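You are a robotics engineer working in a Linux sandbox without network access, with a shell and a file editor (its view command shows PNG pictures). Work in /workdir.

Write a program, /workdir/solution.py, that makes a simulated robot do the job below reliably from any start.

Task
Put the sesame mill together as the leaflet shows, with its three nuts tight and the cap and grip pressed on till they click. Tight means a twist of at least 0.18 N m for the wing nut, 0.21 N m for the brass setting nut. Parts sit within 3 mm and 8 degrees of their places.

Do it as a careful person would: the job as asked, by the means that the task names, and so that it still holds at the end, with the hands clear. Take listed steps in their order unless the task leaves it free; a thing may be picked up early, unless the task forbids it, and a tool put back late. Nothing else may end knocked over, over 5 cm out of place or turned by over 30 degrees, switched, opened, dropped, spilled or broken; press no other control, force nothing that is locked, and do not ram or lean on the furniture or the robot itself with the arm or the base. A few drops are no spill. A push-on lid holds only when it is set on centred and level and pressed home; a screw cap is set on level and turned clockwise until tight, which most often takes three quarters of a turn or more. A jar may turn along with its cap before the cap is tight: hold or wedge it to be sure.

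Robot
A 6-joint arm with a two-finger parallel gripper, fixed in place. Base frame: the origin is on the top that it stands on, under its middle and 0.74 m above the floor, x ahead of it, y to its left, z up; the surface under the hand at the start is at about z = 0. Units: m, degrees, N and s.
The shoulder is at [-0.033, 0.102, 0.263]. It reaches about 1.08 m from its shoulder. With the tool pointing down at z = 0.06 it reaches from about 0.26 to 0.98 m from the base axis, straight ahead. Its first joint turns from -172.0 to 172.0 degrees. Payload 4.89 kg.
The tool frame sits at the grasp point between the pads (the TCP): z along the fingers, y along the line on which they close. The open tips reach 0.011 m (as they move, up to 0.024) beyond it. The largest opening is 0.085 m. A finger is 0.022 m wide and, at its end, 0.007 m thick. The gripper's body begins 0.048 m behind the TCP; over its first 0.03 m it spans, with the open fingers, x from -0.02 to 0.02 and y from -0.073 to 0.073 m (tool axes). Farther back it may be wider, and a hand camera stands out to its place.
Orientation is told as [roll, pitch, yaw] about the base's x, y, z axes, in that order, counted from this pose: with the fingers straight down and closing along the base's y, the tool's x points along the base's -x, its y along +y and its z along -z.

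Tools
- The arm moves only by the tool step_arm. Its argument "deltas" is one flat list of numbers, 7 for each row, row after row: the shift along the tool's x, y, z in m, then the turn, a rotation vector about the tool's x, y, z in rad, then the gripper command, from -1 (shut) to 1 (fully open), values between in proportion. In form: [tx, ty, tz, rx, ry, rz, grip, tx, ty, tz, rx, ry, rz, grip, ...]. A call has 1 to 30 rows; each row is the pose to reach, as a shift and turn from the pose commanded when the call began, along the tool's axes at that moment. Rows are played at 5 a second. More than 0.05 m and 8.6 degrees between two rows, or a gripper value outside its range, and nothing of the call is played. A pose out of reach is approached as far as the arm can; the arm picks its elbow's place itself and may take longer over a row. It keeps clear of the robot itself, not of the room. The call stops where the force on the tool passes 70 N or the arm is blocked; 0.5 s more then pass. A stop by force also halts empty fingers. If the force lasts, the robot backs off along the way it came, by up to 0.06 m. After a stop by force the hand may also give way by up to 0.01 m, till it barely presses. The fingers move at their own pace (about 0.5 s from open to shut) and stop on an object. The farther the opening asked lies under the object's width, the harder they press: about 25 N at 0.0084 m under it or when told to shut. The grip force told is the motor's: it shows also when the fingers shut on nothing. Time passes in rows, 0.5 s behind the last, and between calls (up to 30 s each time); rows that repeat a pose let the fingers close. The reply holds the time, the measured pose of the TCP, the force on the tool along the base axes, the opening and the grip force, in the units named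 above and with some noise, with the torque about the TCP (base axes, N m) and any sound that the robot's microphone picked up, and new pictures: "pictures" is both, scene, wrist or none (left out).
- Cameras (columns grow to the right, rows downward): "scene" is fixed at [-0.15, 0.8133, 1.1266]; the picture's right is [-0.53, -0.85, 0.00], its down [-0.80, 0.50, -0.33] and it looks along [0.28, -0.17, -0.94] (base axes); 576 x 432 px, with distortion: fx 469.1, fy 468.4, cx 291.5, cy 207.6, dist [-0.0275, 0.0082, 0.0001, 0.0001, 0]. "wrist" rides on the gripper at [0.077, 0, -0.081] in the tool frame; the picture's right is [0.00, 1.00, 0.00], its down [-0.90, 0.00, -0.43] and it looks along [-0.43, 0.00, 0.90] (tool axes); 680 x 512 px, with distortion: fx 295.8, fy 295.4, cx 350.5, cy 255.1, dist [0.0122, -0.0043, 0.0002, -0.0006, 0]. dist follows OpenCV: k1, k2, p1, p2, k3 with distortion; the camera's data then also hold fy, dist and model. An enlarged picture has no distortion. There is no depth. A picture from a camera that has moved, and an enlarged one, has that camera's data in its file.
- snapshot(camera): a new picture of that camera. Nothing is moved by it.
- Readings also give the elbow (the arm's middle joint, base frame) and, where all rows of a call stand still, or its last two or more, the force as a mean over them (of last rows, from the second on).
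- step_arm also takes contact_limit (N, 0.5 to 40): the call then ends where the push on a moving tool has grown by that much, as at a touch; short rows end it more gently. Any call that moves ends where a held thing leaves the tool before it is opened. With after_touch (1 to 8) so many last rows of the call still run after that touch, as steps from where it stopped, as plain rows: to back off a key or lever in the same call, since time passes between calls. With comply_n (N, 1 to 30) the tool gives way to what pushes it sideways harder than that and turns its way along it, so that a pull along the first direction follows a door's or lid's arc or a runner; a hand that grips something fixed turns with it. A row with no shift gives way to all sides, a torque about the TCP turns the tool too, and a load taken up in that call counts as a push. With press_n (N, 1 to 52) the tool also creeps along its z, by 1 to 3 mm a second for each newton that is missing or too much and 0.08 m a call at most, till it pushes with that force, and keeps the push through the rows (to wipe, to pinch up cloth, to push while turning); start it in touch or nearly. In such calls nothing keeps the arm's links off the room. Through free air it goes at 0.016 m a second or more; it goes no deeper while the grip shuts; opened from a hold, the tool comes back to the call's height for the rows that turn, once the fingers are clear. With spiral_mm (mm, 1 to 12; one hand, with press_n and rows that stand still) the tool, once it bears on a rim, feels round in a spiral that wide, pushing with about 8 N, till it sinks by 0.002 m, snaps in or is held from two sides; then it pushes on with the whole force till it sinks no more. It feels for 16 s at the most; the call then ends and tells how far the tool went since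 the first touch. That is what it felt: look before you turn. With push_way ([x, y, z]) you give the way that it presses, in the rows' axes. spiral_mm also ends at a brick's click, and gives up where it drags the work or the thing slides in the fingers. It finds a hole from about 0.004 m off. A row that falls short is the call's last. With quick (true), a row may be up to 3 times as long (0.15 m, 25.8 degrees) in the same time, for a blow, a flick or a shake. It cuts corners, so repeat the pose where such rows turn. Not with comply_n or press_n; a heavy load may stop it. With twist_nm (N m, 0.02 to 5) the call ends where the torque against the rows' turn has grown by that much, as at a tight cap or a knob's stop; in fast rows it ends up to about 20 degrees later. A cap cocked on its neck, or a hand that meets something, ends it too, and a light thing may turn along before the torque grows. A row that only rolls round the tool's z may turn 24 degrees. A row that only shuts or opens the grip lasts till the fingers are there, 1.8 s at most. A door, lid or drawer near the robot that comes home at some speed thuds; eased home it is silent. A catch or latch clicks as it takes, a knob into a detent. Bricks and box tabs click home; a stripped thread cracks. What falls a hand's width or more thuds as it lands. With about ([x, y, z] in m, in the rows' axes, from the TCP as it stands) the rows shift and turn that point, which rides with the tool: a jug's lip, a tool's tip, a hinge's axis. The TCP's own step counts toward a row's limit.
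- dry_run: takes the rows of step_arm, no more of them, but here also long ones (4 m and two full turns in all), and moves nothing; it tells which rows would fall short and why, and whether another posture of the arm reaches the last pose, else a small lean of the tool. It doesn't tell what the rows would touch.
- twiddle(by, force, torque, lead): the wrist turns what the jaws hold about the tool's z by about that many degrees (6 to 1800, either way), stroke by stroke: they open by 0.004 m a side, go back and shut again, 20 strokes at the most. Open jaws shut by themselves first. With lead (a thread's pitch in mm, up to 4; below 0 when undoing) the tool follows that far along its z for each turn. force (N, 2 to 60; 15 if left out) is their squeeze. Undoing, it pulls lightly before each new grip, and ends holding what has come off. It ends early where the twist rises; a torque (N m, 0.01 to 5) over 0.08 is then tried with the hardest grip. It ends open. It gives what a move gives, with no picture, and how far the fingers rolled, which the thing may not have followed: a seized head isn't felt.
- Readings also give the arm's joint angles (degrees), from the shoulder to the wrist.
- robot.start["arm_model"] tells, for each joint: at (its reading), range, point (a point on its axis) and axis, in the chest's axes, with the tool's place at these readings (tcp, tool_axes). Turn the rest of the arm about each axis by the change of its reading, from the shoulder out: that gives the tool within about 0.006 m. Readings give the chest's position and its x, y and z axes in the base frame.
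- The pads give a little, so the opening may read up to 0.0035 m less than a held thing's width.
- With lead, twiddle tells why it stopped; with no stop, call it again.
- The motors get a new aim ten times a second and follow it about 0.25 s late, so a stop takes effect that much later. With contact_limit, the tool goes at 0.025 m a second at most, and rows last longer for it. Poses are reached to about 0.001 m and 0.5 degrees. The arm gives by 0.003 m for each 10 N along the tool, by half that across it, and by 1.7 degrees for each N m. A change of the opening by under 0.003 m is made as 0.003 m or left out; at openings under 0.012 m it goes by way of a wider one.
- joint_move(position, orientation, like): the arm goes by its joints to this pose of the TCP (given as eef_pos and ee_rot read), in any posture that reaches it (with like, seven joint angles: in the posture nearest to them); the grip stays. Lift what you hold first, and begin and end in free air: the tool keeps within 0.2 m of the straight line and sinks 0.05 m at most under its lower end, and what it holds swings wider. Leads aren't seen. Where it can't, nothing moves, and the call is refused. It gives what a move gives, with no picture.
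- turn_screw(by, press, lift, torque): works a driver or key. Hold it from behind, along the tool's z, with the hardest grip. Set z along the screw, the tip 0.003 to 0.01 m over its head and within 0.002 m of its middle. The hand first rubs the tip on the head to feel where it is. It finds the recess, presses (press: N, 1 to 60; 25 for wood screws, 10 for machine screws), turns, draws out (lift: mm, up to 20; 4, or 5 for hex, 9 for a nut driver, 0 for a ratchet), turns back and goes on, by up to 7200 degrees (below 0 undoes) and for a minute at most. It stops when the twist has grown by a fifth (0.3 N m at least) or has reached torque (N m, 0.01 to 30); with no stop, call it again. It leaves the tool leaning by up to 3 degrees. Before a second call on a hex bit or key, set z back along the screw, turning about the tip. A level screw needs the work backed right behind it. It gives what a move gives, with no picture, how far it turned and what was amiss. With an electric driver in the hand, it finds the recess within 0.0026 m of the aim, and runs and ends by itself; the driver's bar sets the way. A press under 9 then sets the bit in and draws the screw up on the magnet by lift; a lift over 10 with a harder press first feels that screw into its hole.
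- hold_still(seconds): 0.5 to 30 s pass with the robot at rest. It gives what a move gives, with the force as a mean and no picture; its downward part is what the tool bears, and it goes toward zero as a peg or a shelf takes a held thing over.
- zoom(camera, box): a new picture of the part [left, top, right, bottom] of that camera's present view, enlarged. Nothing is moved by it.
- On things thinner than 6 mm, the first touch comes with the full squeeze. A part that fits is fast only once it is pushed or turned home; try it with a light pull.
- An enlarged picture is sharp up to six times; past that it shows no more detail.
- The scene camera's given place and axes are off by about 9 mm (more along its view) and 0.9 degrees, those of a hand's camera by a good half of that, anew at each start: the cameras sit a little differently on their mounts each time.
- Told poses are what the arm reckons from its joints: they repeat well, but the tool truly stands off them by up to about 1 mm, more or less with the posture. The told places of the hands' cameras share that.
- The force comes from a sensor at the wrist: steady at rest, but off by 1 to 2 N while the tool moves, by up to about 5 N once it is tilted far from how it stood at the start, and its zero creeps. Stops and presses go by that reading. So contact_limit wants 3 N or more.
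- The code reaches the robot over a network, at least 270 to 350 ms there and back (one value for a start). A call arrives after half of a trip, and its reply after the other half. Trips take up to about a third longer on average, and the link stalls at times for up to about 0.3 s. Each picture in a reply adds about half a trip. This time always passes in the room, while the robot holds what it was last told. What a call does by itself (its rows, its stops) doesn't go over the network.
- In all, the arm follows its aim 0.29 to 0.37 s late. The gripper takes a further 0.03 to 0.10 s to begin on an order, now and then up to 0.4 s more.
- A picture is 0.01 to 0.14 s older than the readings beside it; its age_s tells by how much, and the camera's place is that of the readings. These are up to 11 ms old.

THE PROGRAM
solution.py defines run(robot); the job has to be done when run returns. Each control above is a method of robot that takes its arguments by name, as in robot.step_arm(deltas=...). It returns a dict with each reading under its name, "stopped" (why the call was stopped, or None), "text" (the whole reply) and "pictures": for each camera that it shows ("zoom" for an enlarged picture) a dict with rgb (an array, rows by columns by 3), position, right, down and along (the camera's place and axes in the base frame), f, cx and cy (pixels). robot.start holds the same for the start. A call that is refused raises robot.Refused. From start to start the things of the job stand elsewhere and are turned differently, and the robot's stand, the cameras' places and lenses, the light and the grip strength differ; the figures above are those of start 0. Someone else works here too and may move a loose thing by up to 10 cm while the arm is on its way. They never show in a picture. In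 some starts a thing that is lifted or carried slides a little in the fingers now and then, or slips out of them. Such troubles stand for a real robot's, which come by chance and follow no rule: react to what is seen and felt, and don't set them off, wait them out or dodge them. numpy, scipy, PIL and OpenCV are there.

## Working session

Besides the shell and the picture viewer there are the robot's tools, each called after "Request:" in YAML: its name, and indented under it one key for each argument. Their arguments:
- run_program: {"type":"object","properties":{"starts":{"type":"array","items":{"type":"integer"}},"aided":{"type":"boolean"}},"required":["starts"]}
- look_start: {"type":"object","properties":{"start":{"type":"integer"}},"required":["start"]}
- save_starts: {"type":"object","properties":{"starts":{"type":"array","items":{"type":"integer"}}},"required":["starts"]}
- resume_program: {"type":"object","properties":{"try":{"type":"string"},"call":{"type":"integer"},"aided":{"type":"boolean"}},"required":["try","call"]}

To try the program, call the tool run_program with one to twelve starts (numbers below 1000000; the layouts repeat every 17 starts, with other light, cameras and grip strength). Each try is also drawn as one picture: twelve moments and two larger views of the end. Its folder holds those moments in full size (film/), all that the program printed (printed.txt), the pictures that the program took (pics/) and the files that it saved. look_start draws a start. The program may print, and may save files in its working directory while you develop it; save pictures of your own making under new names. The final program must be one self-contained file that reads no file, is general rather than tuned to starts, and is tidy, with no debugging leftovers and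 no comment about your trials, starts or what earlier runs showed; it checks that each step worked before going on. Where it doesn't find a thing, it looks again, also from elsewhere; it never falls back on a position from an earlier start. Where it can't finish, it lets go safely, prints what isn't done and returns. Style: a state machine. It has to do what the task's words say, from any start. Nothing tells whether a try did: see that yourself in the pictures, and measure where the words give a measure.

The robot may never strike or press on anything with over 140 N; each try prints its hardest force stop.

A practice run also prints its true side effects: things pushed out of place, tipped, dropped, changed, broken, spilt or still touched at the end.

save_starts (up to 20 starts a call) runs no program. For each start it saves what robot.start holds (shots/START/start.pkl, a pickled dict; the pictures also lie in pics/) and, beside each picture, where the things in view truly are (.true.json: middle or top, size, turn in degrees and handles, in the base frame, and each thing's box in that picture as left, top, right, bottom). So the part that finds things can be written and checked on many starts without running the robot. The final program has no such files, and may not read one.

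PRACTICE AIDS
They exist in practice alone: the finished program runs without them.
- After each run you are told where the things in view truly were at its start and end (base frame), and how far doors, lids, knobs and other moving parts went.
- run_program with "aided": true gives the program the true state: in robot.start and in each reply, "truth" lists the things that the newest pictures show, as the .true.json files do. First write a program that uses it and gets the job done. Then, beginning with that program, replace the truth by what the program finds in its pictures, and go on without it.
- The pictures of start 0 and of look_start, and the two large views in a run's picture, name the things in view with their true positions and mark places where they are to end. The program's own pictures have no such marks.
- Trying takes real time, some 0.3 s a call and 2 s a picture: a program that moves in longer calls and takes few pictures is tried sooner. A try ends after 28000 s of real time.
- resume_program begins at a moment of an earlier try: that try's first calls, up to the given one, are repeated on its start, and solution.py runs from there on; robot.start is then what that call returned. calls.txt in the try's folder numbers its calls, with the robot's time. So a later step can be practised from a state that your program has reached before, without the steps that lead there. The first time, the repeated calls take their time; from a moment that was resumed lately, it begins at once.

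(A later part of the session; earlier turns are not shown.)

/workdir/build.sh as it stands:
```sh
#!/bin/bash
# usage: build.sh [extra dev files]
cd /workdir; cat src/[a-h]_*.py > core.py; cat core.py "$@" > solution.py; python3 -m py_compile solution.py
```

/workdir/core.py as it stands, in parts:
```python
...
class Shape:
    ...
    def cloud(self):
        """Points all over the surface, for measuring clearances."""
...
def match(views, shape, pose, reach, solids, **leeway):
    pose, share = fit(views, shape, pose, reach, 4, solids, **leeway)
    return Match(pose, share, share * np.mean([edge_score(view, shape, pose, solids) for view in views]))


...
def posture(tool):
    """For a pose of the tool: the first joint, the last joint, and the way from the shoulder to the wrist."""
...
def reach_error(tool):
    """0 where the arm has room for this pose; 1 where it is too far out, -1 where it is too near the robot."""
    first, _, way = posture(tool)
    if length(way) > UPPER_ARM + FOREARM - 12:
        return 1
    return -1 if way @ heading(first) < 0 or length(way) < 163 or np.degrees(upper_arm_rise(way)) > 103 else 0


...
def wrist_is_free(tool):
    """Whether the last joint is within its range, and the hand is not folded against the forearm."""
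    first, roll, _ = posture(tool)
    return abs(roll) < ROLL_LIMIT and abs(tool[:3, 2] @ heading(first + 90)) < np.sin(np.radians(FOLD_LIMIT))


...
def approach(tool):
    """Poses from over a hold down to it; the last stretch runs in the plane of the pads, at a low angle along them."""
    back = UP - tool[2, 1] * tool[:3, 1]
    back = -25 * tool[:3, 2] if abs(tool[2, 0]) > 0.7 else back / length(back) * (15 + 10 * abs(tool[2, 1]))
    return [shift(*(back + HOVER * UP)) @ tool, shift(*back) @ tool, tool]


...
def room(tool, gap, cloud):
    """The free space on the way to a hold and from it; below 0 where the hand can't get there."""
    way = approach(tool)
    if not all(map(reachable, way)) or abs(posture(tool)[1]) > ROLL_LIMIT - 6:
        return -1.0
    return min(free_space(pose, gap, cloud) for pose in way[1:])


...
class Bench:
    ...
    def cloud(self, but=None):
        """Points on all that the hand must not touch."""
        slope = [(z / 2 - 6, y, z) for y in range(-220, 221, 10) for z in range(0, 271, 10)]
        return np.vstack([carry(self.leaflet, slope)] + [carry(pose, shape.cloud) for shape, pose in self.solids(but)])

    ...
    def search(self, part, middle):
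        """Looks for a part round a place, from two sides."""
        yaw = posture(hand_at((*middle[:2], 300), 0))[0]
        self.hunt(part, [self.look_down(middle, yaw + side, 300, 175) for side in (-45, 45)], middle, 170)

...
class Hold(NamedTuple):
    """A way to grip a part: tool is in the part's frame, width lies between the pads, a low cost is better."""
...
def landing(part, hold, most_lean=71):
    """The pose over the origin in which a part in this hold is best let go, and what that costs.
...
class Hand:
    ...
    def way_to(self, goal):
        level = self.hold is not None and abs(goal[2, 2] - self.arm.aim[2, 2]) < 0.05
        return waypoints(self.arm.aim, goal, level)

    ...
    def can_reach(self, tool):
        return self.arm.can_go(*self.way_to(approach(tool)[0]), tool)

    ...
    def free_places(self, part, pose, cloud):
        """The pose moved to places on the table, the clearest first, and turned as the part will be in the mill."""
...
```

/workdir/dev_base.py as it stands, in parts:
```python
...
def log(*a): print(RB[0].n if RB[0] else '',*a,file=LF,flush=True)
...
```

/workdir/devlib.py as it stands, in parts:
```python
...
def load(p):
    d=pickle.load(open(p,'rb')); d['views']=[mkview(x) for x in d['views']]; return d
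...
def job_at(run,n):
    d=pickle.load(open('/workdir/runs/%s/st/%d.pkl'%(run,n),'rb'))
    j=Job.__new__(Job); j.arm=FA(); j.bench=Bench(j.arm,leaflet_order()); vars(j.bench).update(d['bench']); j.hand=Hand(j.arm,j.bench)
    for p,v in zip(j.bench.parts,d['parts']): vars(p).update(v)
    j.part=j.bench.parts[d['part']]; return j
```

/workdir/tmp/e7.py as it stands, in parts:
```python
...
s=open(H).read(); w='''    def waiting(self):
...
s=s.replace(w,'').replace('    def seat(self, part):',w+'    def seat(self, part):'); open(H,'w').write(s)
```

```bash
cd /workdir && cat > t35.py <<'E'
import glob,re,sys
for r in sorted(glob.glob('runs/%s_*'%sys.argv[1])):
    L=open(r+'/log.txt').read().split('\n'); R=open(r+'/replies.txt').read().split('\n'); rep={int(a.split()[0]):(a,b) for a,b in zip(R[0::2],R[1::2]) if a[:1].isdigit()}
    for l in L:
        m=re.match(r'(\d+)\s+SHIFT .*wing nut from t(90|107) (.*)',l)
        if m:
            n=int(m[1]); k=next(k for k in range(n,n+6) if "'contact_limit': 7" in rep[k][0])
            g=lambda k,f:re.search(f+r': (\[.*?\]|[\d.]+)',rep[k][1])[1]
            print(r[9:],n,m[3][:22],'z',g(k,'eef_pos').split(',')[2],g(k,'contact_force'),'| closed',g(k+1,'eef_pos').split(',')[2],g(k+1,'finger_gap'),g(k+1,'contact_force'),'| next',g(k+2,'finger_gap'))
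E
python3 t35.py 038; ls runs/038_start9/pics | sed -n 1,3p
```

```text
start0 89 w33 c10.9 pick30,-0 pu z  0.0265] [1.5, -0.3, -0.1] | closed  0.0271] 0.0332 [1.2, -0.9, 3.7] | next 0.0136
start1 80 w33 c4.5 pick-0,0 put6 z  0.0251] [-0.1, -0.5, 0.8] | closed  0.0248] 0.0133 [-0.1, -0.5, 0.9] | next 0.0133
start1 141 w33 c10.9 pick30,0 put z  0.0263] [-0.1, 0.7, 1.6] | closed  0.0267] 0.0133 [-0.2, 0.9, 1.6] | next 0.0133
start1 159 w33 c10.9 pick-30,0 pu z  0.0268] [-0.4, 0.7, 1.3] | closed  0.0267] 0.0 [-0.5, 0.4, 1.1] | next 0.0
start1 213 w33 c4.5 pick-0,-0 put z  0.0248] [-1.0, -0.6, 0.9] | closed  0.0246] 0.0041 [-0.9, -0.3, 0.9] | next 0.0041
start12 61 w33 c4.5 pick0,-0 put7 z  0.0252] [0.5, 0.1, 0.2] | closed  0.0245] 0.004 [0.0, 0.3, 0.5] | next 0.004
start12 103 w33 c4.5 pick0,0 put65 z  0.0252] [0.6, -0.4, -0.3] | closed  0.0272] 0.0131 [-0.1, -0.1, 8.5] | next 0.0131
start12 167 w33 c4.5 pick0,-0 put6 z  0.0251] [0.4, 0.2, 0.2] | closed  0.0282] 0.0131 [0.3, 0.1, 9.5] | next 0.0131
start12 186 w33 c10.9 pick-30,-0 p z  0.0266] [0.9, -0.2, 0.6] | closed  0.0263] 0.0 [0.8, 0.2, -0.1] | next 0.0
start13 81 w18 c1.5 pick-0,-0 put z  0.0255] [-0.2, -0.8, -0.1] | closed  0.0255] 0.0189 [-0.2, -0.7, 0.0] | next 0.0189
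start2 62 w18 c1.5 pick-0,-0 put z  0.0255] [0.0, -0.2, 1.0] | closed  0.0256] 0.0189 [-0.4, -0.3, 1.0] | next 0.0189
start2 85 w33 c4.5 pick-0,-0 put z  0.0252] [-0.6, -0.4, 0.7] | closed  0.0314] 0.0223 [-0.7, -1.1, 14.7] | next 0.0223
start2 103 w33 c10.9 pick-30,-0 p z  0.0262] [-1.2, 0.0, 0.9] | closed  0.0284] 0.0133 [-2.6, -1.0, 6.3] | next 0.0133
start3 69 w33 c10.9 pick30,-0 pu z  0.0261] [0.8, -0.7, 0.5] | closed  0.0268] 0.0133 [0.6, -0.5, 4.0] | next 0.0133
start3 125 w34 c3.2 pick-10,-0 pu z  0.0267] [0.3, -0.7, 0.0] | closed  0.0268] 0.0341 [-0.1, -0.3, 1.3] | next 0.0341
start3 147 w33 c4.5 pick-0,-0 put z  0.0243] [0.6, 0.1, 0.4] | closed  0.0245] 0.0335 [0.4, -0.1, 0.2] | next 0.0335
start4 59 w33 c4.5 pick0,0 put65 z  0.0249] [-0.3, 0.1, 0.3] | closed  0.0244] 0.0 [0.3, 0.2, -0.1] | next 0.0
start4 137 w33 c4.5 pick-0,0 put6 z  0.0246] [0.0, 0.0, 0.2] | closed  0.0288] 0.0132 [-1.0, -1.9, 10.7] | next 0.0132
start4 165 w33 c10.9 pick30,-0 pu z  0.0261] [-0.2, 2.6, 1.3] | closed  0.0262] 0.0 [-0.4, 2.0, 2.0] | next 0.0
start6 96 w33 c4.5 pick0,0 put70 z  0.0247] [0.5, 0.0, 0.6] | closed  0.028] 0.0133 [-0.6, -0.7, 10.8] | next 0.0133
start6 114 w34 c3.2 pick-10,0 put z  0.024] [-0.2, 0.0, 0.5] | closed  0.0252] 0.0341 [-0.4, -0.2, 1.5] | next 0.0341
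start6 135 w33 c4.5 pick0,0 put65 z  0.0245] [0.2, -0.5, 0.3] | closed  0.0276] 0.0133 [0.7, -1.3, 10.0] | next 0.0133
start6 200 w33 c4.5 pick-0,0 put6 z  0.0247] [0.4, -0.1, 0.4] | closed  0.0246] 0.0 [-0.2, -0.2, 0.2] | next 0.0
start7 121 w18 c1.5 pick-0,0 put- z  0.0251] [-0.4, -0.2, 0.2] | closed  0.0253] 0.0188 [-0.3, -0.2, 0.7] | next 0.0188
start7 142 w33 c4.5 pick-0,-0 put z  0.0243] [-0.2, -0.7, 0.7] | closed  0.0243] 0.0039 [-0.9, 0.0, 1.0] | next 0.0039
start8 61 w18 c1.5 pick0,-0 put- z  0.025] [0.4, 0.0, 0.2] | closed  0.025] 0.0188 [0.2, -0.1, 0.3] | next 0.0188
start8 84 w33 c4.5 pick0,0 put65 z  0.0242] [0.5, 0.2, 0.4] | closed  0.0242] 0.0336 [-0.9, -0.2, 5.7] | next 0.0336
start8 147 w33 c4.5 pick-0,-0 put z  0.0246] [0.7, 0.4, 0.0] | closed  0.0283] 0.0132 [0.7, -0.7, 9.1] | next 0.0132
start9 61 w33 c4.5 pick0,0 put65 z  0.0248] [-0.3, -0.4, 0.5] | closed  0.0304] 0.0136 [5.5, -1.0, 16.0] | next 0.0136
start9 79 w33 c4.5 pick-0,0 put6 z  0.0249] [-0.5, 0.0, 0.9] | closed  0.0318] 0.0217 [1.4, -1.9, 21.3] | next 0.0217
start9 99 w33 c10.9 pick30,0 put z  0.026] [-1.3, -1.3, 1.2] | closed  0.0274] 0.0329 [-1.6, -2.2, 5.3] | next 0.0139
start9 168 w33 c10.9 pick30,-0 pu z  0.0267] [-0.9, -1.3, 2.6] | closed  0.0311] 0.0133 [-1.9, -1.7, 20.2] | next 0.0133
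start9 186 w33 c4.5 pick0,0 put65 z  0.0252] [-1.1, -0.3, 0.7] | closed  0.0252] 0.0335 [-1.0, -0.3, 0.9] | next 0.0087
000_scene.json
000_scene.png
000_wrist.json
```

```bash
cd /workdir && grep -A1 -E "^(22[89]|23[0-5]) " runs/038_start12/replies.txt | cut -c1-420; cat > t36.py <<'E'
from devlib import *
class Fake(Arm):
    def __init__(s): s.robot=s
    def dry_run(s,deltas): return {'text':''}
d=pickle.load(open('runs/038_start12/st/233.pkl','rb'))
j=job_at('038_start12',233); a=Fake(); vars(a).update(d['arm']); a.robot=a; j.arm=j.hand.arm=j.bench.arm=a
j.hand.hold=Hold(*d['hand']['hold']); j.hand.held=d['hand']['held']; p=j.part; h=j.hand.hold; cloud=j.bench.cloud(but=p)
print(a.aim,posture(a.aim))
for ml in (71,56,41,21):
    po=landing(p,h,ml)[0]; n=[0,0,0]
    for pose in j.hand.free_places(p,po,cloud)[:200]:
        tool=pose@h.tool
        if abs(posture(tool)[1])<150:
            n[0]+=1
            if room(tool,h.opening,cloud)>8:
                n[1]+=1; n[2]+=j.hand.can_reach(tool); last=tool
    print(ml,n)
for w in j.hand.way_to(approach(last)[0]): print(w[:3,3],w[:3,2],posture(w)[:2],wrist_is_free(w),reach_error(w))
E
./build.sh dev_base.py; OMP_NUM_THREADS=1 python3 t36.py
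```

```text
228 dry_run {'deltas': 7}
   every row is in reach
229 joint_move {'position': [0.14609140207648574, 0.3120583657443856, 0.11204763452595341], 'orientation': [0.0, 0.0, -69.81768778180142], 'like': [50.0, -1.5, 0.0, 149.9, 148.3, 90.0, 119.6]}
   time: 617.4 | eef_pos: [0.1462, 0.3114, 0.1118] | ee_rot: [-0.1, 0.0, -69.6] | contact_force: [0.5, 0.4, 0.3] | torque: [-0.05, 0.07, -0.02] | finger_gap: 0.0851 | gripper_force: 0.1 | joint angles: [50.0, -1.5, 0.0, 149.9, 148.3, 90.0, 119.6] | elbow: [0.0479, -0.0043, 0.6879] | chest position: [-0.0001, 0.0001, 0.2631] | chest axes: [[1.0, 0.0, 0.0], [0.0, 1.0, 0.0], [0.0, 0.0, 1.0]]
230 step_arm {'deltas': 26}
   time: 623.6 | eef_pos: [0.1692, 0.2892, 0.0801] | ee_rot: [-0.1, 50.0, -45.0] | contact_force: [-0.6, 0.4, 0.8] | mean force: [-0.15, 0.2, 0.16] | torque: [-0.06, -0.11, 0.02] | finger_gap: 0.0452 | gripper_force: 0.0 | joint angles: [5.6, 12.2, 0.0, 155.2, 130.2, 53.7, 38.0] | elbow: [0.149, 0.0159, 0.6779] | joints allow a turn about the tool's z of: [130.0, -210.0] | chest position: [-0.0001, 0.0001, 0.2631] | 
231 step_arm {'deltas': 13, 'contact_limit': 7}
   time: 627.9 | eef_pos: [0.1558, 0.3032, 0.0241] | ee_rot: [-0.1, 50.0, -45.0] | contact_force: [0.0, 0.6, 0.5] | mean force: [-0.01, 0.7, 0.48] | torque: [-0.03, -0.04, 0.08] | finger_gap: 0.0452 | gripper_force: 0.0 | joint angles: [9.1, 31.5, 0.0, 156.1, 152.6, 51.7, 41.6] | elbow: [0.2778, 0.0421, 0.6251] | joints allow a turn about the tool's z of: [130.0, -210.0] | chest position: [-0.0001, 0.0001, 0.2631] | 
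232 step_arm {'deltas': 2}
   time: 629.6 | eef_pos: [0.1558, 0.3031, 0.0241] | ee_rot: [-0.1, 50.0, -45.1] | contact_force: [0.0, 0.5, 0.6] | mean force: [0.0, 0.48, 0.61] | torque: [-0.04, -0.05, 0.07] | finger_gap: 0.034 | gripper_force: 35.5 | joint angles: [9.1, 31.5, 0.0, 156.1, 152.6, 51.7, 41.6] | elbow: [0.2781, 0.042, 0.6261] | joints allow a turn about the tool's z of: [130.0, -210.0] | chest position: [-0.0001, 0.0001, 0.2631] | ch
233 step_arm {'deltas': 4}
   time: 631.6 | eef_pos: [0.1557, 0.3028, 0.0398] | ee_rot: [-0.2, 50.0, -45.1] | contact_force: [-0.6, 0.0, -0.1] | torque: [0.05, -0.04, -0.03] | finger_gap: 0.034 | gripper_force: 34.7 | joint angles: [9.1, 26.3, 0.0, 156.4, 147.6, 51.7, 41.6] | elbow: [0.245, 0.0371, 0.6439] | joints allow a turn about the tool's z of: [130.0, -210.0] | chest position: [-0.0001, 0.0001, 0.2631] | chest axes: [[1.0, 0.0, 0.0], [0
234 hold_still {'seconds': 0.5}
   time: 663.0 | eef_pos: [0.1558, 0.3028, 0.0397] | ee_rot: [-0.2, 50.0, -45.1] | contact_force: [-0.5, 0.0, -0.4] | mean force: [-0.53, 0.07, -0.26] | torque: [0.08, -0.02, -0.02] | finger_gap: 0.034 | gripper_force: 34.7 | joint angles: [9.1, 26.3, 0.0, 156.4, 147.6, 51.7, 41.6] | elbow: [0.245, 0.0371, 0.6439] | chest position: [-0.0001, 0.0001, 0.2631] | chest axes: [[1.0, 0.0, 0.0], [0.0, 1.0, 0.0], [0.0, 0.0, 
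235 hold_still {'seconds': 0.5}
   time: 694.4 | eef_pos: [0.1558, 0.3028, 0.0397] | ee_rot: [-0.1, 50.0, -45.1] | contact_force: [-0.3, 0.3, -0.4] | mean force: [-0.49, 0.04, -0.39] | torque: [0.05, 0.01, 0.03] | finger_gap: 0.034 | gripper_force: 34.4 | joint angles: [9.1, 26.3, 0.0, 156.4, 147.6, 51.7, 41.6] | elbow: [0.245, 0.0371, 0.6439] | chest position: [-0.0001, 0.0001, 0.2631] | chest axes: [[1.0, 0.0, 0.0], [0.0, 1.0, 0.0], [0.0, 0.0, 1.
[[ -0.46   0.7   -0.54 155.6 ]
 [  0.45   0.71   0.54 302.85]
 [  0.77  -0.    -0.64  39.83]
 [  0.     0.     0.     1.  ]] (np.float64(9.22958982234493), np.float64(41.45380862265658), array([167.94,  27.29, -10.21]))
71 [145, 63, 0]
56 [145, 63, 0]
41 [145, 63, 0]
21 [158, 107, 0]
[155.6  302.85 115.  ] [-0.54  0.54 -0.64] (np.float64(9.22958982234493), np.float64(41.45380862265658)) True 0
[210.51 476.81 250.  ] [-0.54  0.54 -0.64] (np.float64(33.41249166989051), np.float64(71.90552198792764)) False 0
[210.51 476.81 250.  ] [-0.  0. -1.] (np.float64(56.97137774903495), np.float64(101.69763576567583)) True 0
[182.52 484.76 250.  ] [-0.17  0.3  -0.94] (np.float64(50.84833483853909), np.float64(-67.93872306710172)) True 0
[145.79 339.41 115.  ] [-0.17  0.3  -0.94] (np.float64(37.77911795661376), np.float64(-81.72833962309774)) True 0
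[145.79 339.41  84.61] [-0.17  0.3  -0.94] (np.float64(37.77911795661376), np.float64(-81.72833962309774)) True 0
```

```bash
cd /workdir && f(){ echo "== $1"; awk -v a=$2 -v b=$3 '$1>=a && $1<=b' runs/038_start$1/log.txt | grep -E "$4" | sed -E 's/ z\[[^]]*\]//g; s/ +/ /g' | cut -c1-170; }; f 6 446 580 "SHIFT|examine|SETBACK|found|>"; f 7 295 870 "SHIFT|examine.*\] 0\.[5-9]|SETBACK|CASE|>"; f 11 30 145 "SHIFT|examine|SETBACK|found (brass se|first wing|second wing)|CASE|>"
```

```text
== 6
455 SHIFT runner from t0 w20 c1.6 pick-30,-0 put70,-0 tilt100 fall2
475 found runner 0.37/0.79[ 44. 742. 19.]t110 0.07/0.42[ 36. 721. 19.]t110 0.04/0.29[ 22. 715. 19.]t110
481 found runner 0.12/0.48[ 44. 742. 19.]t110 0.01/0.26[ 64. 732. 33.]t0
481 examine runner [0.12 0.16] 0.56 | est [ 44.2 742.6 17.9] true [ 44 743 18] t110 y-108.0
488 SHIFT runner from t109 w20 c2.2 pick-30,-0 put70,0 tilt10 fall-0
502 found runner 0.59/0.79[ 54. 739. 33.]t0 0.25/0.57[ 56. 741. 33.]t0 0.11/0.42[ 51. 740. 33.]t0
508 found runner 0.21/0.41[ 55. 740. 33.]t0
508 examine runner [0.21 0.21] 0.41 | est [ 54.9 739.9 33.5] true [ 55 741 33] t0 y-89.0
527 found housing 0.72/0.88[273. 917. 22.]t0
527 found drawer 0.39/0.60[208. 484. 17.]t0 0.31/0.59[231. 488. 17.]t0
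527 found hopper 0.84/0.96[368. 684. 16.]t0 0.10/0.35[369. 693. 16.]t0
527 found runner 0.70/0.85[ 55. 739. 33.]t0 0.19/0.46[ 56. 740. 33.]t0 0.12/0.54[102. 908. 33.]t0
527 found crank 0.43/0.66[199. 379. 12.]t0
527 found lower disc 0.57/0.76[112. 892. 6.]t0
527 found crank grip 0.38/0.66[112. 393. 17.]t0
527 found brass setting nut 0.65/0.78[104. 507. 7.]t0 0.16/0.44[106. 515. 7.]t0
527 found first wing nut 0.57/0.79[ 50. 439. 9.]t0 0.28/0.54[141. 318. 9.]t0 0.15/0.40[231. 323. 9.]t0
527 found second wing nut 0.28/0.54[141. 318. 9.]t0 0.15/0.40[231. 323. 9.]t0 0.14/0.43[343. 259. 9.]t0
527 found blue collar 0.61/0.71[ 60. 349. 4.]t0
527 found axle cap 0.81/0.92[290. 378. 8.]t0
527 found brass bush 0.71/0.89[253. 754. 7.]t0
527 found first spacer 0.80/0.94[343. 260. 6.]t0 0.48/0.66[231. 324. 6.]t0 0.21/0.56[141. 318. 6.]t0
527 found second spacer 0.48/0.66[231. 324. 6.]t0 0.21/0.56[141. 318. 6.]t0 0.08/0.48[409. 667. 6.]t0
527 found runner 0.65/0.82[ 55. 739. 33.]t0 0.06/0.32[341. 276. 33.]t0 0.11/0.32[283. 639. 42.]t0
533 found runner 0.18/0.41[ 54. 740. 33.]t0
533 examine runner [0.18 0.18] 0.41 | est [ 54.5 739.8 33.5] true [ 55 741 33] t0 y-89.0
540 found runner 0.01/0.28[300. 666. 87.]t0
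540 examine runner [0.01 0.01] 0.28 | est [299.7 666.1 87.5] true [ 55 741 33] t0 y-89.0
540 SETBACK it is not to be seen
548 found runner 0.64/0.84[ 54. 740. 33.]t0 0.25/0.57[ 56. 741. 33.]t0 0.11/0.41[ 51. 740. 33.]t0
554 found runner 0.19/0.41[ 55. 740. 33.]t0
554 examine runner [0.19 0.19] 0.41 | est [ 54.9 739.8 33.5] true [ 55 741 33] t0 y-89.0
572 found housing 0.56/0.75[273. 918. 22.]t0
572 found drawer 0.40/0.60[208. 484. 17.]t0 0.31/0.61[232. 489. 17.]t0
572 found hopper 0.76/0.89[368. 685. 16.]t0 0.12/0.37[365. 693. 16.]t0 0.09/0.33[361. 690. 16.]t0
572 found runner 0.73/0.89[ 55. 739. 33.]t0 0.12/0.42[ 54. 744. 33.]t0 0.08/0.50[107. 911. 33.]t0
572 found crank 0.52/0.75[200. 379. 12.]t0
572 found lower disc 0.72/0.92[112. 893. 6.]t0
572 found crank grip 0.48/0.83[112. 394. 17.]t0 0.15/0.41[226. 133. 17.]t0 0.04/0.42[228. 143. 17.]t0
572 found brass setting nut 0.76/0.92[104. 509. 7.]t0 0.08/0.31[104. 515. 7.]t0
572 found first wing nut 0.63/0.86[140. 319. 9.]t0 0.60/0.87[ 50. 439. 9.]t0 0.17/0.41[343. 260. 9.]t0
572 found second wing nut 0.60/0.87[ 50. 439. 9.]t0 0.17/0.41[343. 260. 9.]t0 0.13/0.38[231. 324. 9.]t0
572 found blue collar 0.84/0.94[ 60. 350. 4.]t0
572 found axle cap 0.78/0.89[291. 380. 8.]t0
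572 found brass bush 0.64/0.77[253. 755. 7.]t0
572 found first spacer 0.50/0.77[343. 261. 6.]t0 0.41/0.57[232. 325. 6.]t0 0.13/0.40[ 60. 710. 6.]t0
572 found second spacer 0.41/0.57[232. 325. 6.]t0 0.13/0.40[ 60. 710. 6.]t0
572 found runner 0.70/0.88[ 55. 739. 33.]t0 0.04/0.28[ 56. 368. 33.]t0 0.03/0.29[254. 625. 41.]t0
579 found runner 0.24/0.45[ 55. 740. 33.]t0
579 examine runner [0.24 0.24] 0.45 | est [ 54.9 740. 33.5] true [ 55 741 33] t0 y-89.0
579 SETBACK it is not to be seen
== 7
297 CASE lower disc
298 SHIFT lower disc from t0 w56 c4.9 pick-30,0 put70,-0 tilt100 fall3
319 examine lower disc [0.26 0.26] 0.63 | est [195.7 352.7 27.8] true [196 353 28] t90 y73.0
320 SHIFT lower disc from t90 w54 c1.6 pick-30,-0 put60,-0 tilt180 fall14
340 examine lower disc [0.38 0.38] 0.79 | est [200.6 348.9 5.9] true [201 349 6] t180 y4.0
341 SHIFT lower disc from t180 w56 c4.9 pick-30,0 put70,-0 tilt80 fall-0
361 examine lower disc [0.19 0.19] 0.59 | est [201.6 346.9 27.8] true [202 347 28] t90 y76.0
368 SHIFT lower disc from t90 w54 c3.9 pick50,0 put-40,-0 tilt0 fall2
391 examine lower disc [0.4 0.4] 0.79
392 SHIFT lower disc from t180 w56 c4.9 pick-30,-0 put70,0 tilt80 fall-0
413 examine lower disc [0.2 0.2] 0.61 | est [203.4 350. 27.8] true [203 350 28] t90 y74.0
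420 SHIFT lower disc from t90 w54 c3.9 pick50,-0 put-40,0 tilt0 fall2
442 examine lower disc [0.38 0.38] 0.77 | est [200.4 350. 5.9] true [200 350 6] t180 y-79.0
443 SHIFT lower disc from t180 w50 c4.9 pick-30,-0 put70,-0 tilt80 fall-0
463 examine lower disc [0.19 0.19] 0.58 | est [204.7 353.5 27.8] true [205 354 27] t90 y-122.0
465 SHIFT lower disc from t90 w50 c3.0 pick60,-0 put-20,0 tilt10 fall0
486 examine lower disc [0.35 0.35] 0.72 | est [200.3 348.7 5.9] true [200 349 6] t180 y-100.0
489 SHIFT lower disc from t180 w56 c4.9 pick-30,-0 put70,-0 tilt80 fall0
509 examine lower disc [0.22 0.22] 0.59 | est [201.7 348.5 25. ] true [202 349 25] t90 y-105.0
511 SHIFT lower disc from t90 w56 c3.0 pick60,0 put-20,0 tilt10 fall0
532 examine lower disc [0.39 0.39] 0.77 | est [200.3 348.8 5.9] true [200 349 6] t180 y-90.0
536 CASE brass setting nut
538 SHIFT brass setting nut from t0 w32 c3.8 pick-30,0 put70,0 tilt100 fall7
560 examine brass setting nut [0.31 0.31] 0.81 | est [105.8 435.9 15.9] true [106 436 16] t90 y49.0
575 SHIFT brass setting nut from t90 w32 c1.9 pick40,-0 put-35,0 tilt165 fall13
595 examine brass setting nut [0.39 0.39] 0.85
596 SHIFT brass setting nut from t180 w32 c4.9 pick-30,0 put65,-0 tilt85 fall2
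623 examine brass setting nut [0.18 0.18] 0.67 | est [284.5 350.9 15.9] true [288 350 16] t90 y75.0
624 SHIFT brass setting nut from t90 w32 c3.0 pick60,-0 put-30,0 tilt0 fall3
644 examine brass setting nut [0.46 0.46] 0.86 | est [290.4 349.6 7. ] true [291 350 7] t180 y88.0
645 SHIFT brass setting nut from t180 w32 c4.9 pick-30,-0 put65,-0 tilt85 fall2
666 examine brass setting nut [0.15 0.15] 0.56 | est [282.5 346.1 15.9] true [286 346 15] t90 y-105.0
681 SHIFT brass setting nut from t90 w32 c2.2 pick30,0 put-35,0 tilt25 fall0
701 examine brass setting nut [0.46 0.46] 0.86
703 SHIFT brass setting nut from t180 w32 c4.9 pick-30,0 put65,-0 tilt85 fall2
732 examine brass setting nut [0.17 0.17] 0.64 | est [282.3 345.2 15.9] true [286 345 16] t90 y76.0
759 SHIFT brass setting nut from t90 w32 c3.0 pick60,-0 put-30,0 tilt0 fall3
779 examine brass setting nut [0.49 0.49] 0.9 | est [293.6 350.2 7. ] true [294 351 7] t180 y131.0
781 SHIFT brass setting nut from t180 w32 c4.9 pick-30,-0 put65,0 tilt85 fall2
801 examine brass setting nut [0.17 0.17] 0.63 | est [284.3 353.4 15.9] true [288 353 16] t90 y-106.0
849 SHIFT brass setting nut from t90 w32 c2.2 pick30,0 put-35,0 tilt25 fall0
869 examine brass setting nut [0.44 0.44] 0.84 | est [289.7 352.2 7. ] true [290 353 7] t180 y170.0
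== 11
36 found brass setting nut 0.63/0.82[175. 522. 7.]t0
36 found first wing nut 0.57/0.84[296. 374. 9.]t0 0.46/0.73[255. 336. 9.]t0 0.17/0.44[404. 276. 9.]t0
36 found second wing nut 0.46/0.73[255. 336. 9.]t0 0.17/0.44[404. 276. 9.]t0 0.12/0.34[208. 307. 9.]t0
36 CASE first wing nut
37 SHIFT first wing nut from t0 w34 c2.2 pick-30,-0 put70,0 tilt100 fall48
53 found first wing nut 0.36/0.70[ 56. 513. 7.]t90 0.34/0.69[ 57. 512. 7.]t90 0.31/0.70[ 57. 513. 7.]t120
59 found first wing nut 0.21/0.67[ 56. 513. 7.]t90 0.18/0.58[ 56. 513. 7.]t90 0.08/0.42[ 56. 513. 7.]t120
59 examine first wing nut [0.21 0.31] 0.74 | est [ 56.1 512.6 7.3] true [255 337 10] t0 y-120.0 [ 56 513 7] t90 y166.0
60 SHIFT first wing nut from t89 w34 c4.2 pick60,0 put-30,0 tilt179 fall31
76 found first wing nut 0.23/0.52[ 53. 472. 10.]t0 0.13/0.46[217. 537. 7.]t120 0.10/0.47[ 46. 462. 7.]t90
82 found first wing nut 
89 found first wing nut 
96 found first wing nut 0.02/0.26[137. 542. 15.]t90 0.02/0.26[136. 545. 15.]t120 0.01/0.22[137. 547. 17.]t0
96 examine first wing nut [0.02 0.04] 0.34 | est [137.2 546.3 9.4] true [255 337 10] t0 y-120.0 [ 51 472 10] t180 y-121.0
114 found brass setting nut 0.68/0.88[175. 522. 7.]t0
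114 found first wing nut 0.47/0.74[255. 336. 9.]t0 0.15/0.40[404. 276. 9.]t0 0.13/0.46[ 52. 470. 10.]t0
114 found second wing nut 0.15/0.40[404. 276. 9.]t0 0.13/0.46[ 52. 470. 10.]t0 0.11/0.28[207. 307. 9.]t0
114 found first wing nut 0.33/0.66[255. 336. 9.]t0 0.22/0.61[ 52. 472. 10.]t0 0.06/0.26[256. 671. 61.]t90
120 found first wing nut 0.30/0.79[255. 336. 9.]t0 0.02/0.25[258. 332. 7.]t90 0.01/0.18[255. 332. 7.]t90
120 examine first wing nut [0.3 0.3] 0.79 | est [254.9 336.4 9.5] true [255 337 10] t0 y-120.0 [ 51 472 10] t180 y-121.0
120 CASE second wing nut
136 found brass setting nut 0.64/0.78[175. 522. 7.]t0
136 found first wing nut 0.42/0.70[255. 336. 9.]t0 0.39/0.65[ 52. 472. 10.]t0 0.14/0.39[405. 275. 9.]t0
136 found second wing nut 0.39/0.65[ 52. 472. 10.]t0 0.14/0.39[405. 275. 9.]t0 0.12/0.39[208. 308. 9.]t0
136 found second wing nut 0.29/0.61[ 52. 472. 10.]t0 0.14/0.37[306. 543. 15.]t90 0.05/0.29[541. 954. 9.]t0
142 found second wing nut 
142 SETBACK it is not to be seen
```

```bash
cd /workdir && ls && wc -l src/* && cat build.sh && cat sub.py
```

```text
__pycache__
ba.py
build.sh
cal.py
core.py
dev_base.py
dev_drop.py
dev_probe.py
dev_reach.py
dev_survey.py
dev_turn.py
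dev_x.py
dev_y.py
devlib.py
final.py
fit0.py
jt.py
lib0.py
mont.py
pics
rect.py
rep.py
replay.py
runs
sheet.py
shots
solution.py
src
src_025
src_026
src_027
src_030
src_030b
src_031
src_034
src_036
src_old1
start0
stats.py
sub.py
t1.py
t10.py
t11.py
t12.py
t13.py
t14.py
t15.py
t16.py
t17.py
t18.py
t19.py
t2.py
t20.py
t21.py
t22.py
t23.py
t24.py
t25.py
t26.py
t27.py
t28.py
t29.py
t3.py
t30.py
t31.py
t32.py
t33.py
t34.py
t35.py
t36.py
t4.py
t5.py
t6.py
t7.py
t8.py
t9.py
tmp
  413 src/a_geom.py
  307 src/b_vision.py
  253 src/c_arm.py
  287 src/d_scene.py
  193 src/e_parts.py
  202 src/f_hand.py
  109 src/g_fit.py
  246 src/h_job.py
 2010 total
#!/bin/bash
# usage: build.sh [extra dev files]
cd /workdir; cat src/[a-h]_*.py > core.py; cat core.py "$@" > solution.py; python3 -m py_compile solution.py
def sub(f,a,b):
    s=open(f).read(); assert s.count(a)==1,(f,a,s.count(a)); open(f,'w').write(s.replace(a,b))
def between(f,a,b,new):
    s=open(f).read(); i=s.index(a); j=s.index(b,i) if b else len(s); open(f,'w').write(s[:i]+new+s[j:])
A,B,C,D,E,F,G,H=['src/'+n+'.py' for n in 'a_geom b_vision c_arm d_scene e_parts f_hand g_fit h_job'.split()]
```

```bash
cd /workdir && cat src/h_job.py
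```

```text
# ---------------------------------------------------------------- the job

class Job:
    """The state machine: each state is a method that returns the next state, or None at the end."""

    MOST_STEPS = 50  # for one part

    def __init__(self, robot):
        self.troubles = Setback, robot.Refused, ValueError  # the last where a picture gives nothing to fit
        self.arm = Arm(robot)
        self.bench = Bench(self.arm, leaflet_order())
        self.hand = Hand(self.arm, self.bench)
        self.part = self.bench.parts[0]
        self.last_seen, self.clicks = None, 0

    def run(self, state=None):
        state = state or self.find_mill
        while state is not None:
            DEBUG_STATE(self, state)
            try:
                state = state()
            except self.troubles as trouble:
                print(f'{self.part.name}: {trouble}')
                state = self.recover
            self.part.steps += 1
            if self.part.steps > self.MOST_STEPS:
                state = self.give_up()

    def waiting(self):
        return [part for part in self.bench.parts if not part.done]

    def seat(self, part):
        """Where the part belongs; the crank follows the runner's hexagon, and the grip the crank's pin."""
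        seat, poses = self.bench.mill @ part.seat, {other.kind: other.pose for other in self.bench.parts}
        if part.kind == 'crank':
            return seat @ turn(z=wrap(yaw_of(inverse(seat) @ poses['runner']), 60))
        if part.kind == 'grip':
            return upright(*(self.bench.mill[:3, 3] + heading(yaw_of(poses['crank'])) * CRANK_THROW)[:2], seat[2, 3])
        return seat

    def drop_offs(self, hold):
        """The poses in which the hand may let go of the part, if it has it in this hold."""
        part = self.part
        if part.kind == 'drawer':
            return [self.seat(part) @ shift(x=-74 - hold.tool[0, 3])]
        return twins(raised(self.seat(part), part.travel), 0 if part.thread else part.shape.period)

    def find_mill(self):
        self.bench.find_mill()
        return self.survey

    def survey(self):
        self.bench.survey()
        return self.choose

    def choose(self):
        """Goes on to the next part; before the drawer, to any part that stands in its way."""
        if not self.waiting():
            return self.finish
        self.part, *later = self.waiting()
        self.last_seen, self.clicks = None, self.arm.clicks
        for part in later if self.part.kind == 'drawer' else []:
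            if part.pose is not None and self.bench.in_lane(part) and part.steps < self.MOST_STEPS / 4:
                self.part = part
                return self.set_aside
        if self.part.kind == 'grip':
            return self.measure_crank
        return self.find if self.part.pose is None else self.take

    def measure_crank(self):
        """The crank droops till its nut is tight, so its pin is measured only now, from above."""
        bench = self.bench
        crank = next(part for part in bench.parts if part.kind == 'crank')
        seat, yaw = bench.mill @ crank.seat, yaw_of(bench.mill)
        self.hand.travel(hand_at(carry(bench.mill, (0, -45, 235)), yaw), opening=FULL_OPENING)
        view = self.arm.look(crank.middle(seat), crank.radius + 8)
        pose, share = fit([view], crank.shape, seat, 1, 30, bench.solids(but=crank))
        DEBUG('crank', crank, view, seat, pose, np.r_[(pose - seat)[:3, 3], yaw_of(inverse(seat) @ pose)], share)
        if share > 0.4:
            crank.pose = pose
        return self.find if self.part.pose is None else self.take

    def find(self):
        """Looks for the part round its last known place, then on its seat, then on the whole table."""
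        part, bench = self.part, self.bench
        part.pose, part.mounted, seat = None, False, self.seat(part)
        by_its_seat = self.last_seen is not None and length((self.last_seen - seat[:3, 3])[:2]) < 60
        if self.last_seen is not None and not by_its_seat:
            bench.search(part, self.last_seen)
        if part.pose is None and self.last_seen is not None and bench.off_seat(part, seat) is not None:
            part.mounted = True
            return self.check
        if by_its_seat:
            bench.search(part, self.last_seen)
        if part.pose is None:
            bench.hunt(part, bench.survey(yaw=(40, -40, 90, 0, -90)[part.steps % 5]), bench.mill[:3, 3], 600)
        if part.pose is None:
            raise Setback('it is not to be seen')
        return self.take if part is self.waiting()[0] else self.choose

    def take(self):
        part, hand = self.part, self.hand
        self.last_seen = part.middle()
        hold = hand.plan_hold(part, self.drop_offs) if tilt_of(part.pose) < 20 else None
        if hold is None:
            return self.set_aside
        hand.hover(part, hold)
        if not self.bench.confirm(part):
            raise Setback('it is no longer where it was')
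        hand.grasp(part, hold)
        hand.lift(part)
        return self.put

    def set_aside(self):
        """Stands a part on a free place: one that has fallen over, is in the way or can't be taken where it is."""
        part, hand = self.part, self.hand
        self.last_seen = part.middle()
        hold = hand.plan_shift(part)
        if hold is None:
            return self.make_room
        hand.hover(part, hold)
        hand.grasp(part, hold, slack=hold.width / 8)
        hand.lift(part)
        if tilt_of(part.pose) > 20:  # should it come to lie like this again, another hold is due
            part.doubts.append((hold, 4))
        hand.set_down(part)
        self.last_seen = part.middle()
        return self.find

    def make_room(self):
        """Goes on to the nearest loose part that stands in the fingers' way and can itself be set aside."""
        def gap(other):
            return length(other.middle() - self.part.middle()) - other.radius - self.part.radius

        others = [other for other in self.waiting() if other is not self.part and other.pose is not None]
        for other in sorted(others, key=gap):
            if gap(other) < 60 and other.steps < self.MOST_STEPS / 4 and self.hand.plan_shift(other) is not None:
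                self.part = other
                return self.set_aside
        raise Setback('the fingers have no room round it')

    def put(self):
        part, hand = self.part, self.hand
        seat, _ = best_seat(self.drop_offs(hand.hold), hand.held, hand.hold.opening, self.bench.cloud(but=part))
        if part.kind == 'drawer':
            hand.bring(part, self.seat(part) @ shift(-106, 0, 20))
            slide_in(hand, seat)
        else:
            hand.bring(part, raised(seat, part.entry + 5 - seat[2, 3]))
            hand.insert(part, seat)
        part.mounted = True
        hand.release(part, 215)
        return self.push if part.kind == 'drawer' else self.check

    def check(self):
        """Looks at the part in the mill, and goes on to what it still needs."""
        part, seat = self.part, self.seat(self.part)
        off = self.bench.off_seat(part, seat)
        if off is None:
            part.mounted, self.last_seen = False, seat[:3, 3]
            raise Setback('it is not in its place')
        if part.kind == 'drawer' and off > 2:
            return self.push
        if off < part.travel + 3 and not part.fastened:
            return self.tighten if part.thread else self.press_on
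        askew = abs(wrap(yaw_of(inverse(seat) @ part.pose), part.shape.period or 360))
        if off > 3 or askew > MOST_ASKEW.get(part.kind, 360) + part.steps // 15:
            return self.reseat
        part.done = True
        return self.choose

    def reseat(self):
        """Takes hold of a part that hangs over its seat or stands askew on it, and lowers it again."""
        part, hand = self.part, self.hand
        seat = min(self.drop_offs(part.holds[0]), key=lambda seat: length(turn_vector(inverse(seat) @ part.pose)))
        hold = hand.plan_hold(part, lambda hold: [seat])
        if hold is None:
            raise Setback('the fingers have no room round it')
        hand.hover(part, hold)
        hand.grasp(part, hold)
        over = raised(seat, part.pose[2, 3] + 1.5 - seat[2, 3])
        self.arm.move(over @ inverse(hand.held), step=3, contact_limit=10, rest=1)
        hand.insert(part, seat)
        hand.release(part, 215)
        return self.check

    def push(self):
        push_home(self.hand, self.part)
        return self.check

    def tighten(self):
        part = self.part
        part.fastened = screw(self.hand, part, self.seat(part))
        if not part.fastened:
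            raise Setback('it is not tight yet')
        return self.check

    def press_on(self):
        part = self.part
        press(self.hand, part, self.seat(part))
        part.fastened = self.arm.clicks > self.clicks
        if not part.fastened:
            raise Setback('it has not clicked')
        return self.check

    def free_hand(self):
        """Lets go of a held part where it is safe, and lifts the hand clear."""
        part, hand, arm = self.part, self.hand, self.arm
        arm.wait()
        if hand.holding():
            now = arm.pose @ hand.held
            if now[2, 3] < part.entry - 6 and apart(now, self.seat(part)) < 5:
                part.mounted = True
                hand.release(part, 215)
            else:
                hand.set_down(part)
                self.last_seen = part.middle()
        else:
            if hand.hold is not None:
                self.last_seen, hand.hold = arm.pose[:3, 3], None
            arm.set_opening(min(max(arm.opening, arm.gap + 10), FULL_OPENING))
            arm.move(raised(arm.aim, 15), step=8)
        arm.move(self.bench.rise(), step=25)

    def recover(self):
        self.free_hand()
        if self.bench.leaflet is None:
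            return self.find_mill
        return self.check if self.part.mounted else self.find

    def give_up(self):
        try:
            self.free_hand()
        except self.troubles as trouble:
            print(f'The hand could not be cleared: {trouble}')
        print('Not done:', ', '.join(part.name for part in self.waiting()))

    def finish(self):
        self.arm.move(self.bench.rise(300), opening=FULL_OPENING)
        print('The mill is together.')


def run(robot):
    Job(robot).run()
```

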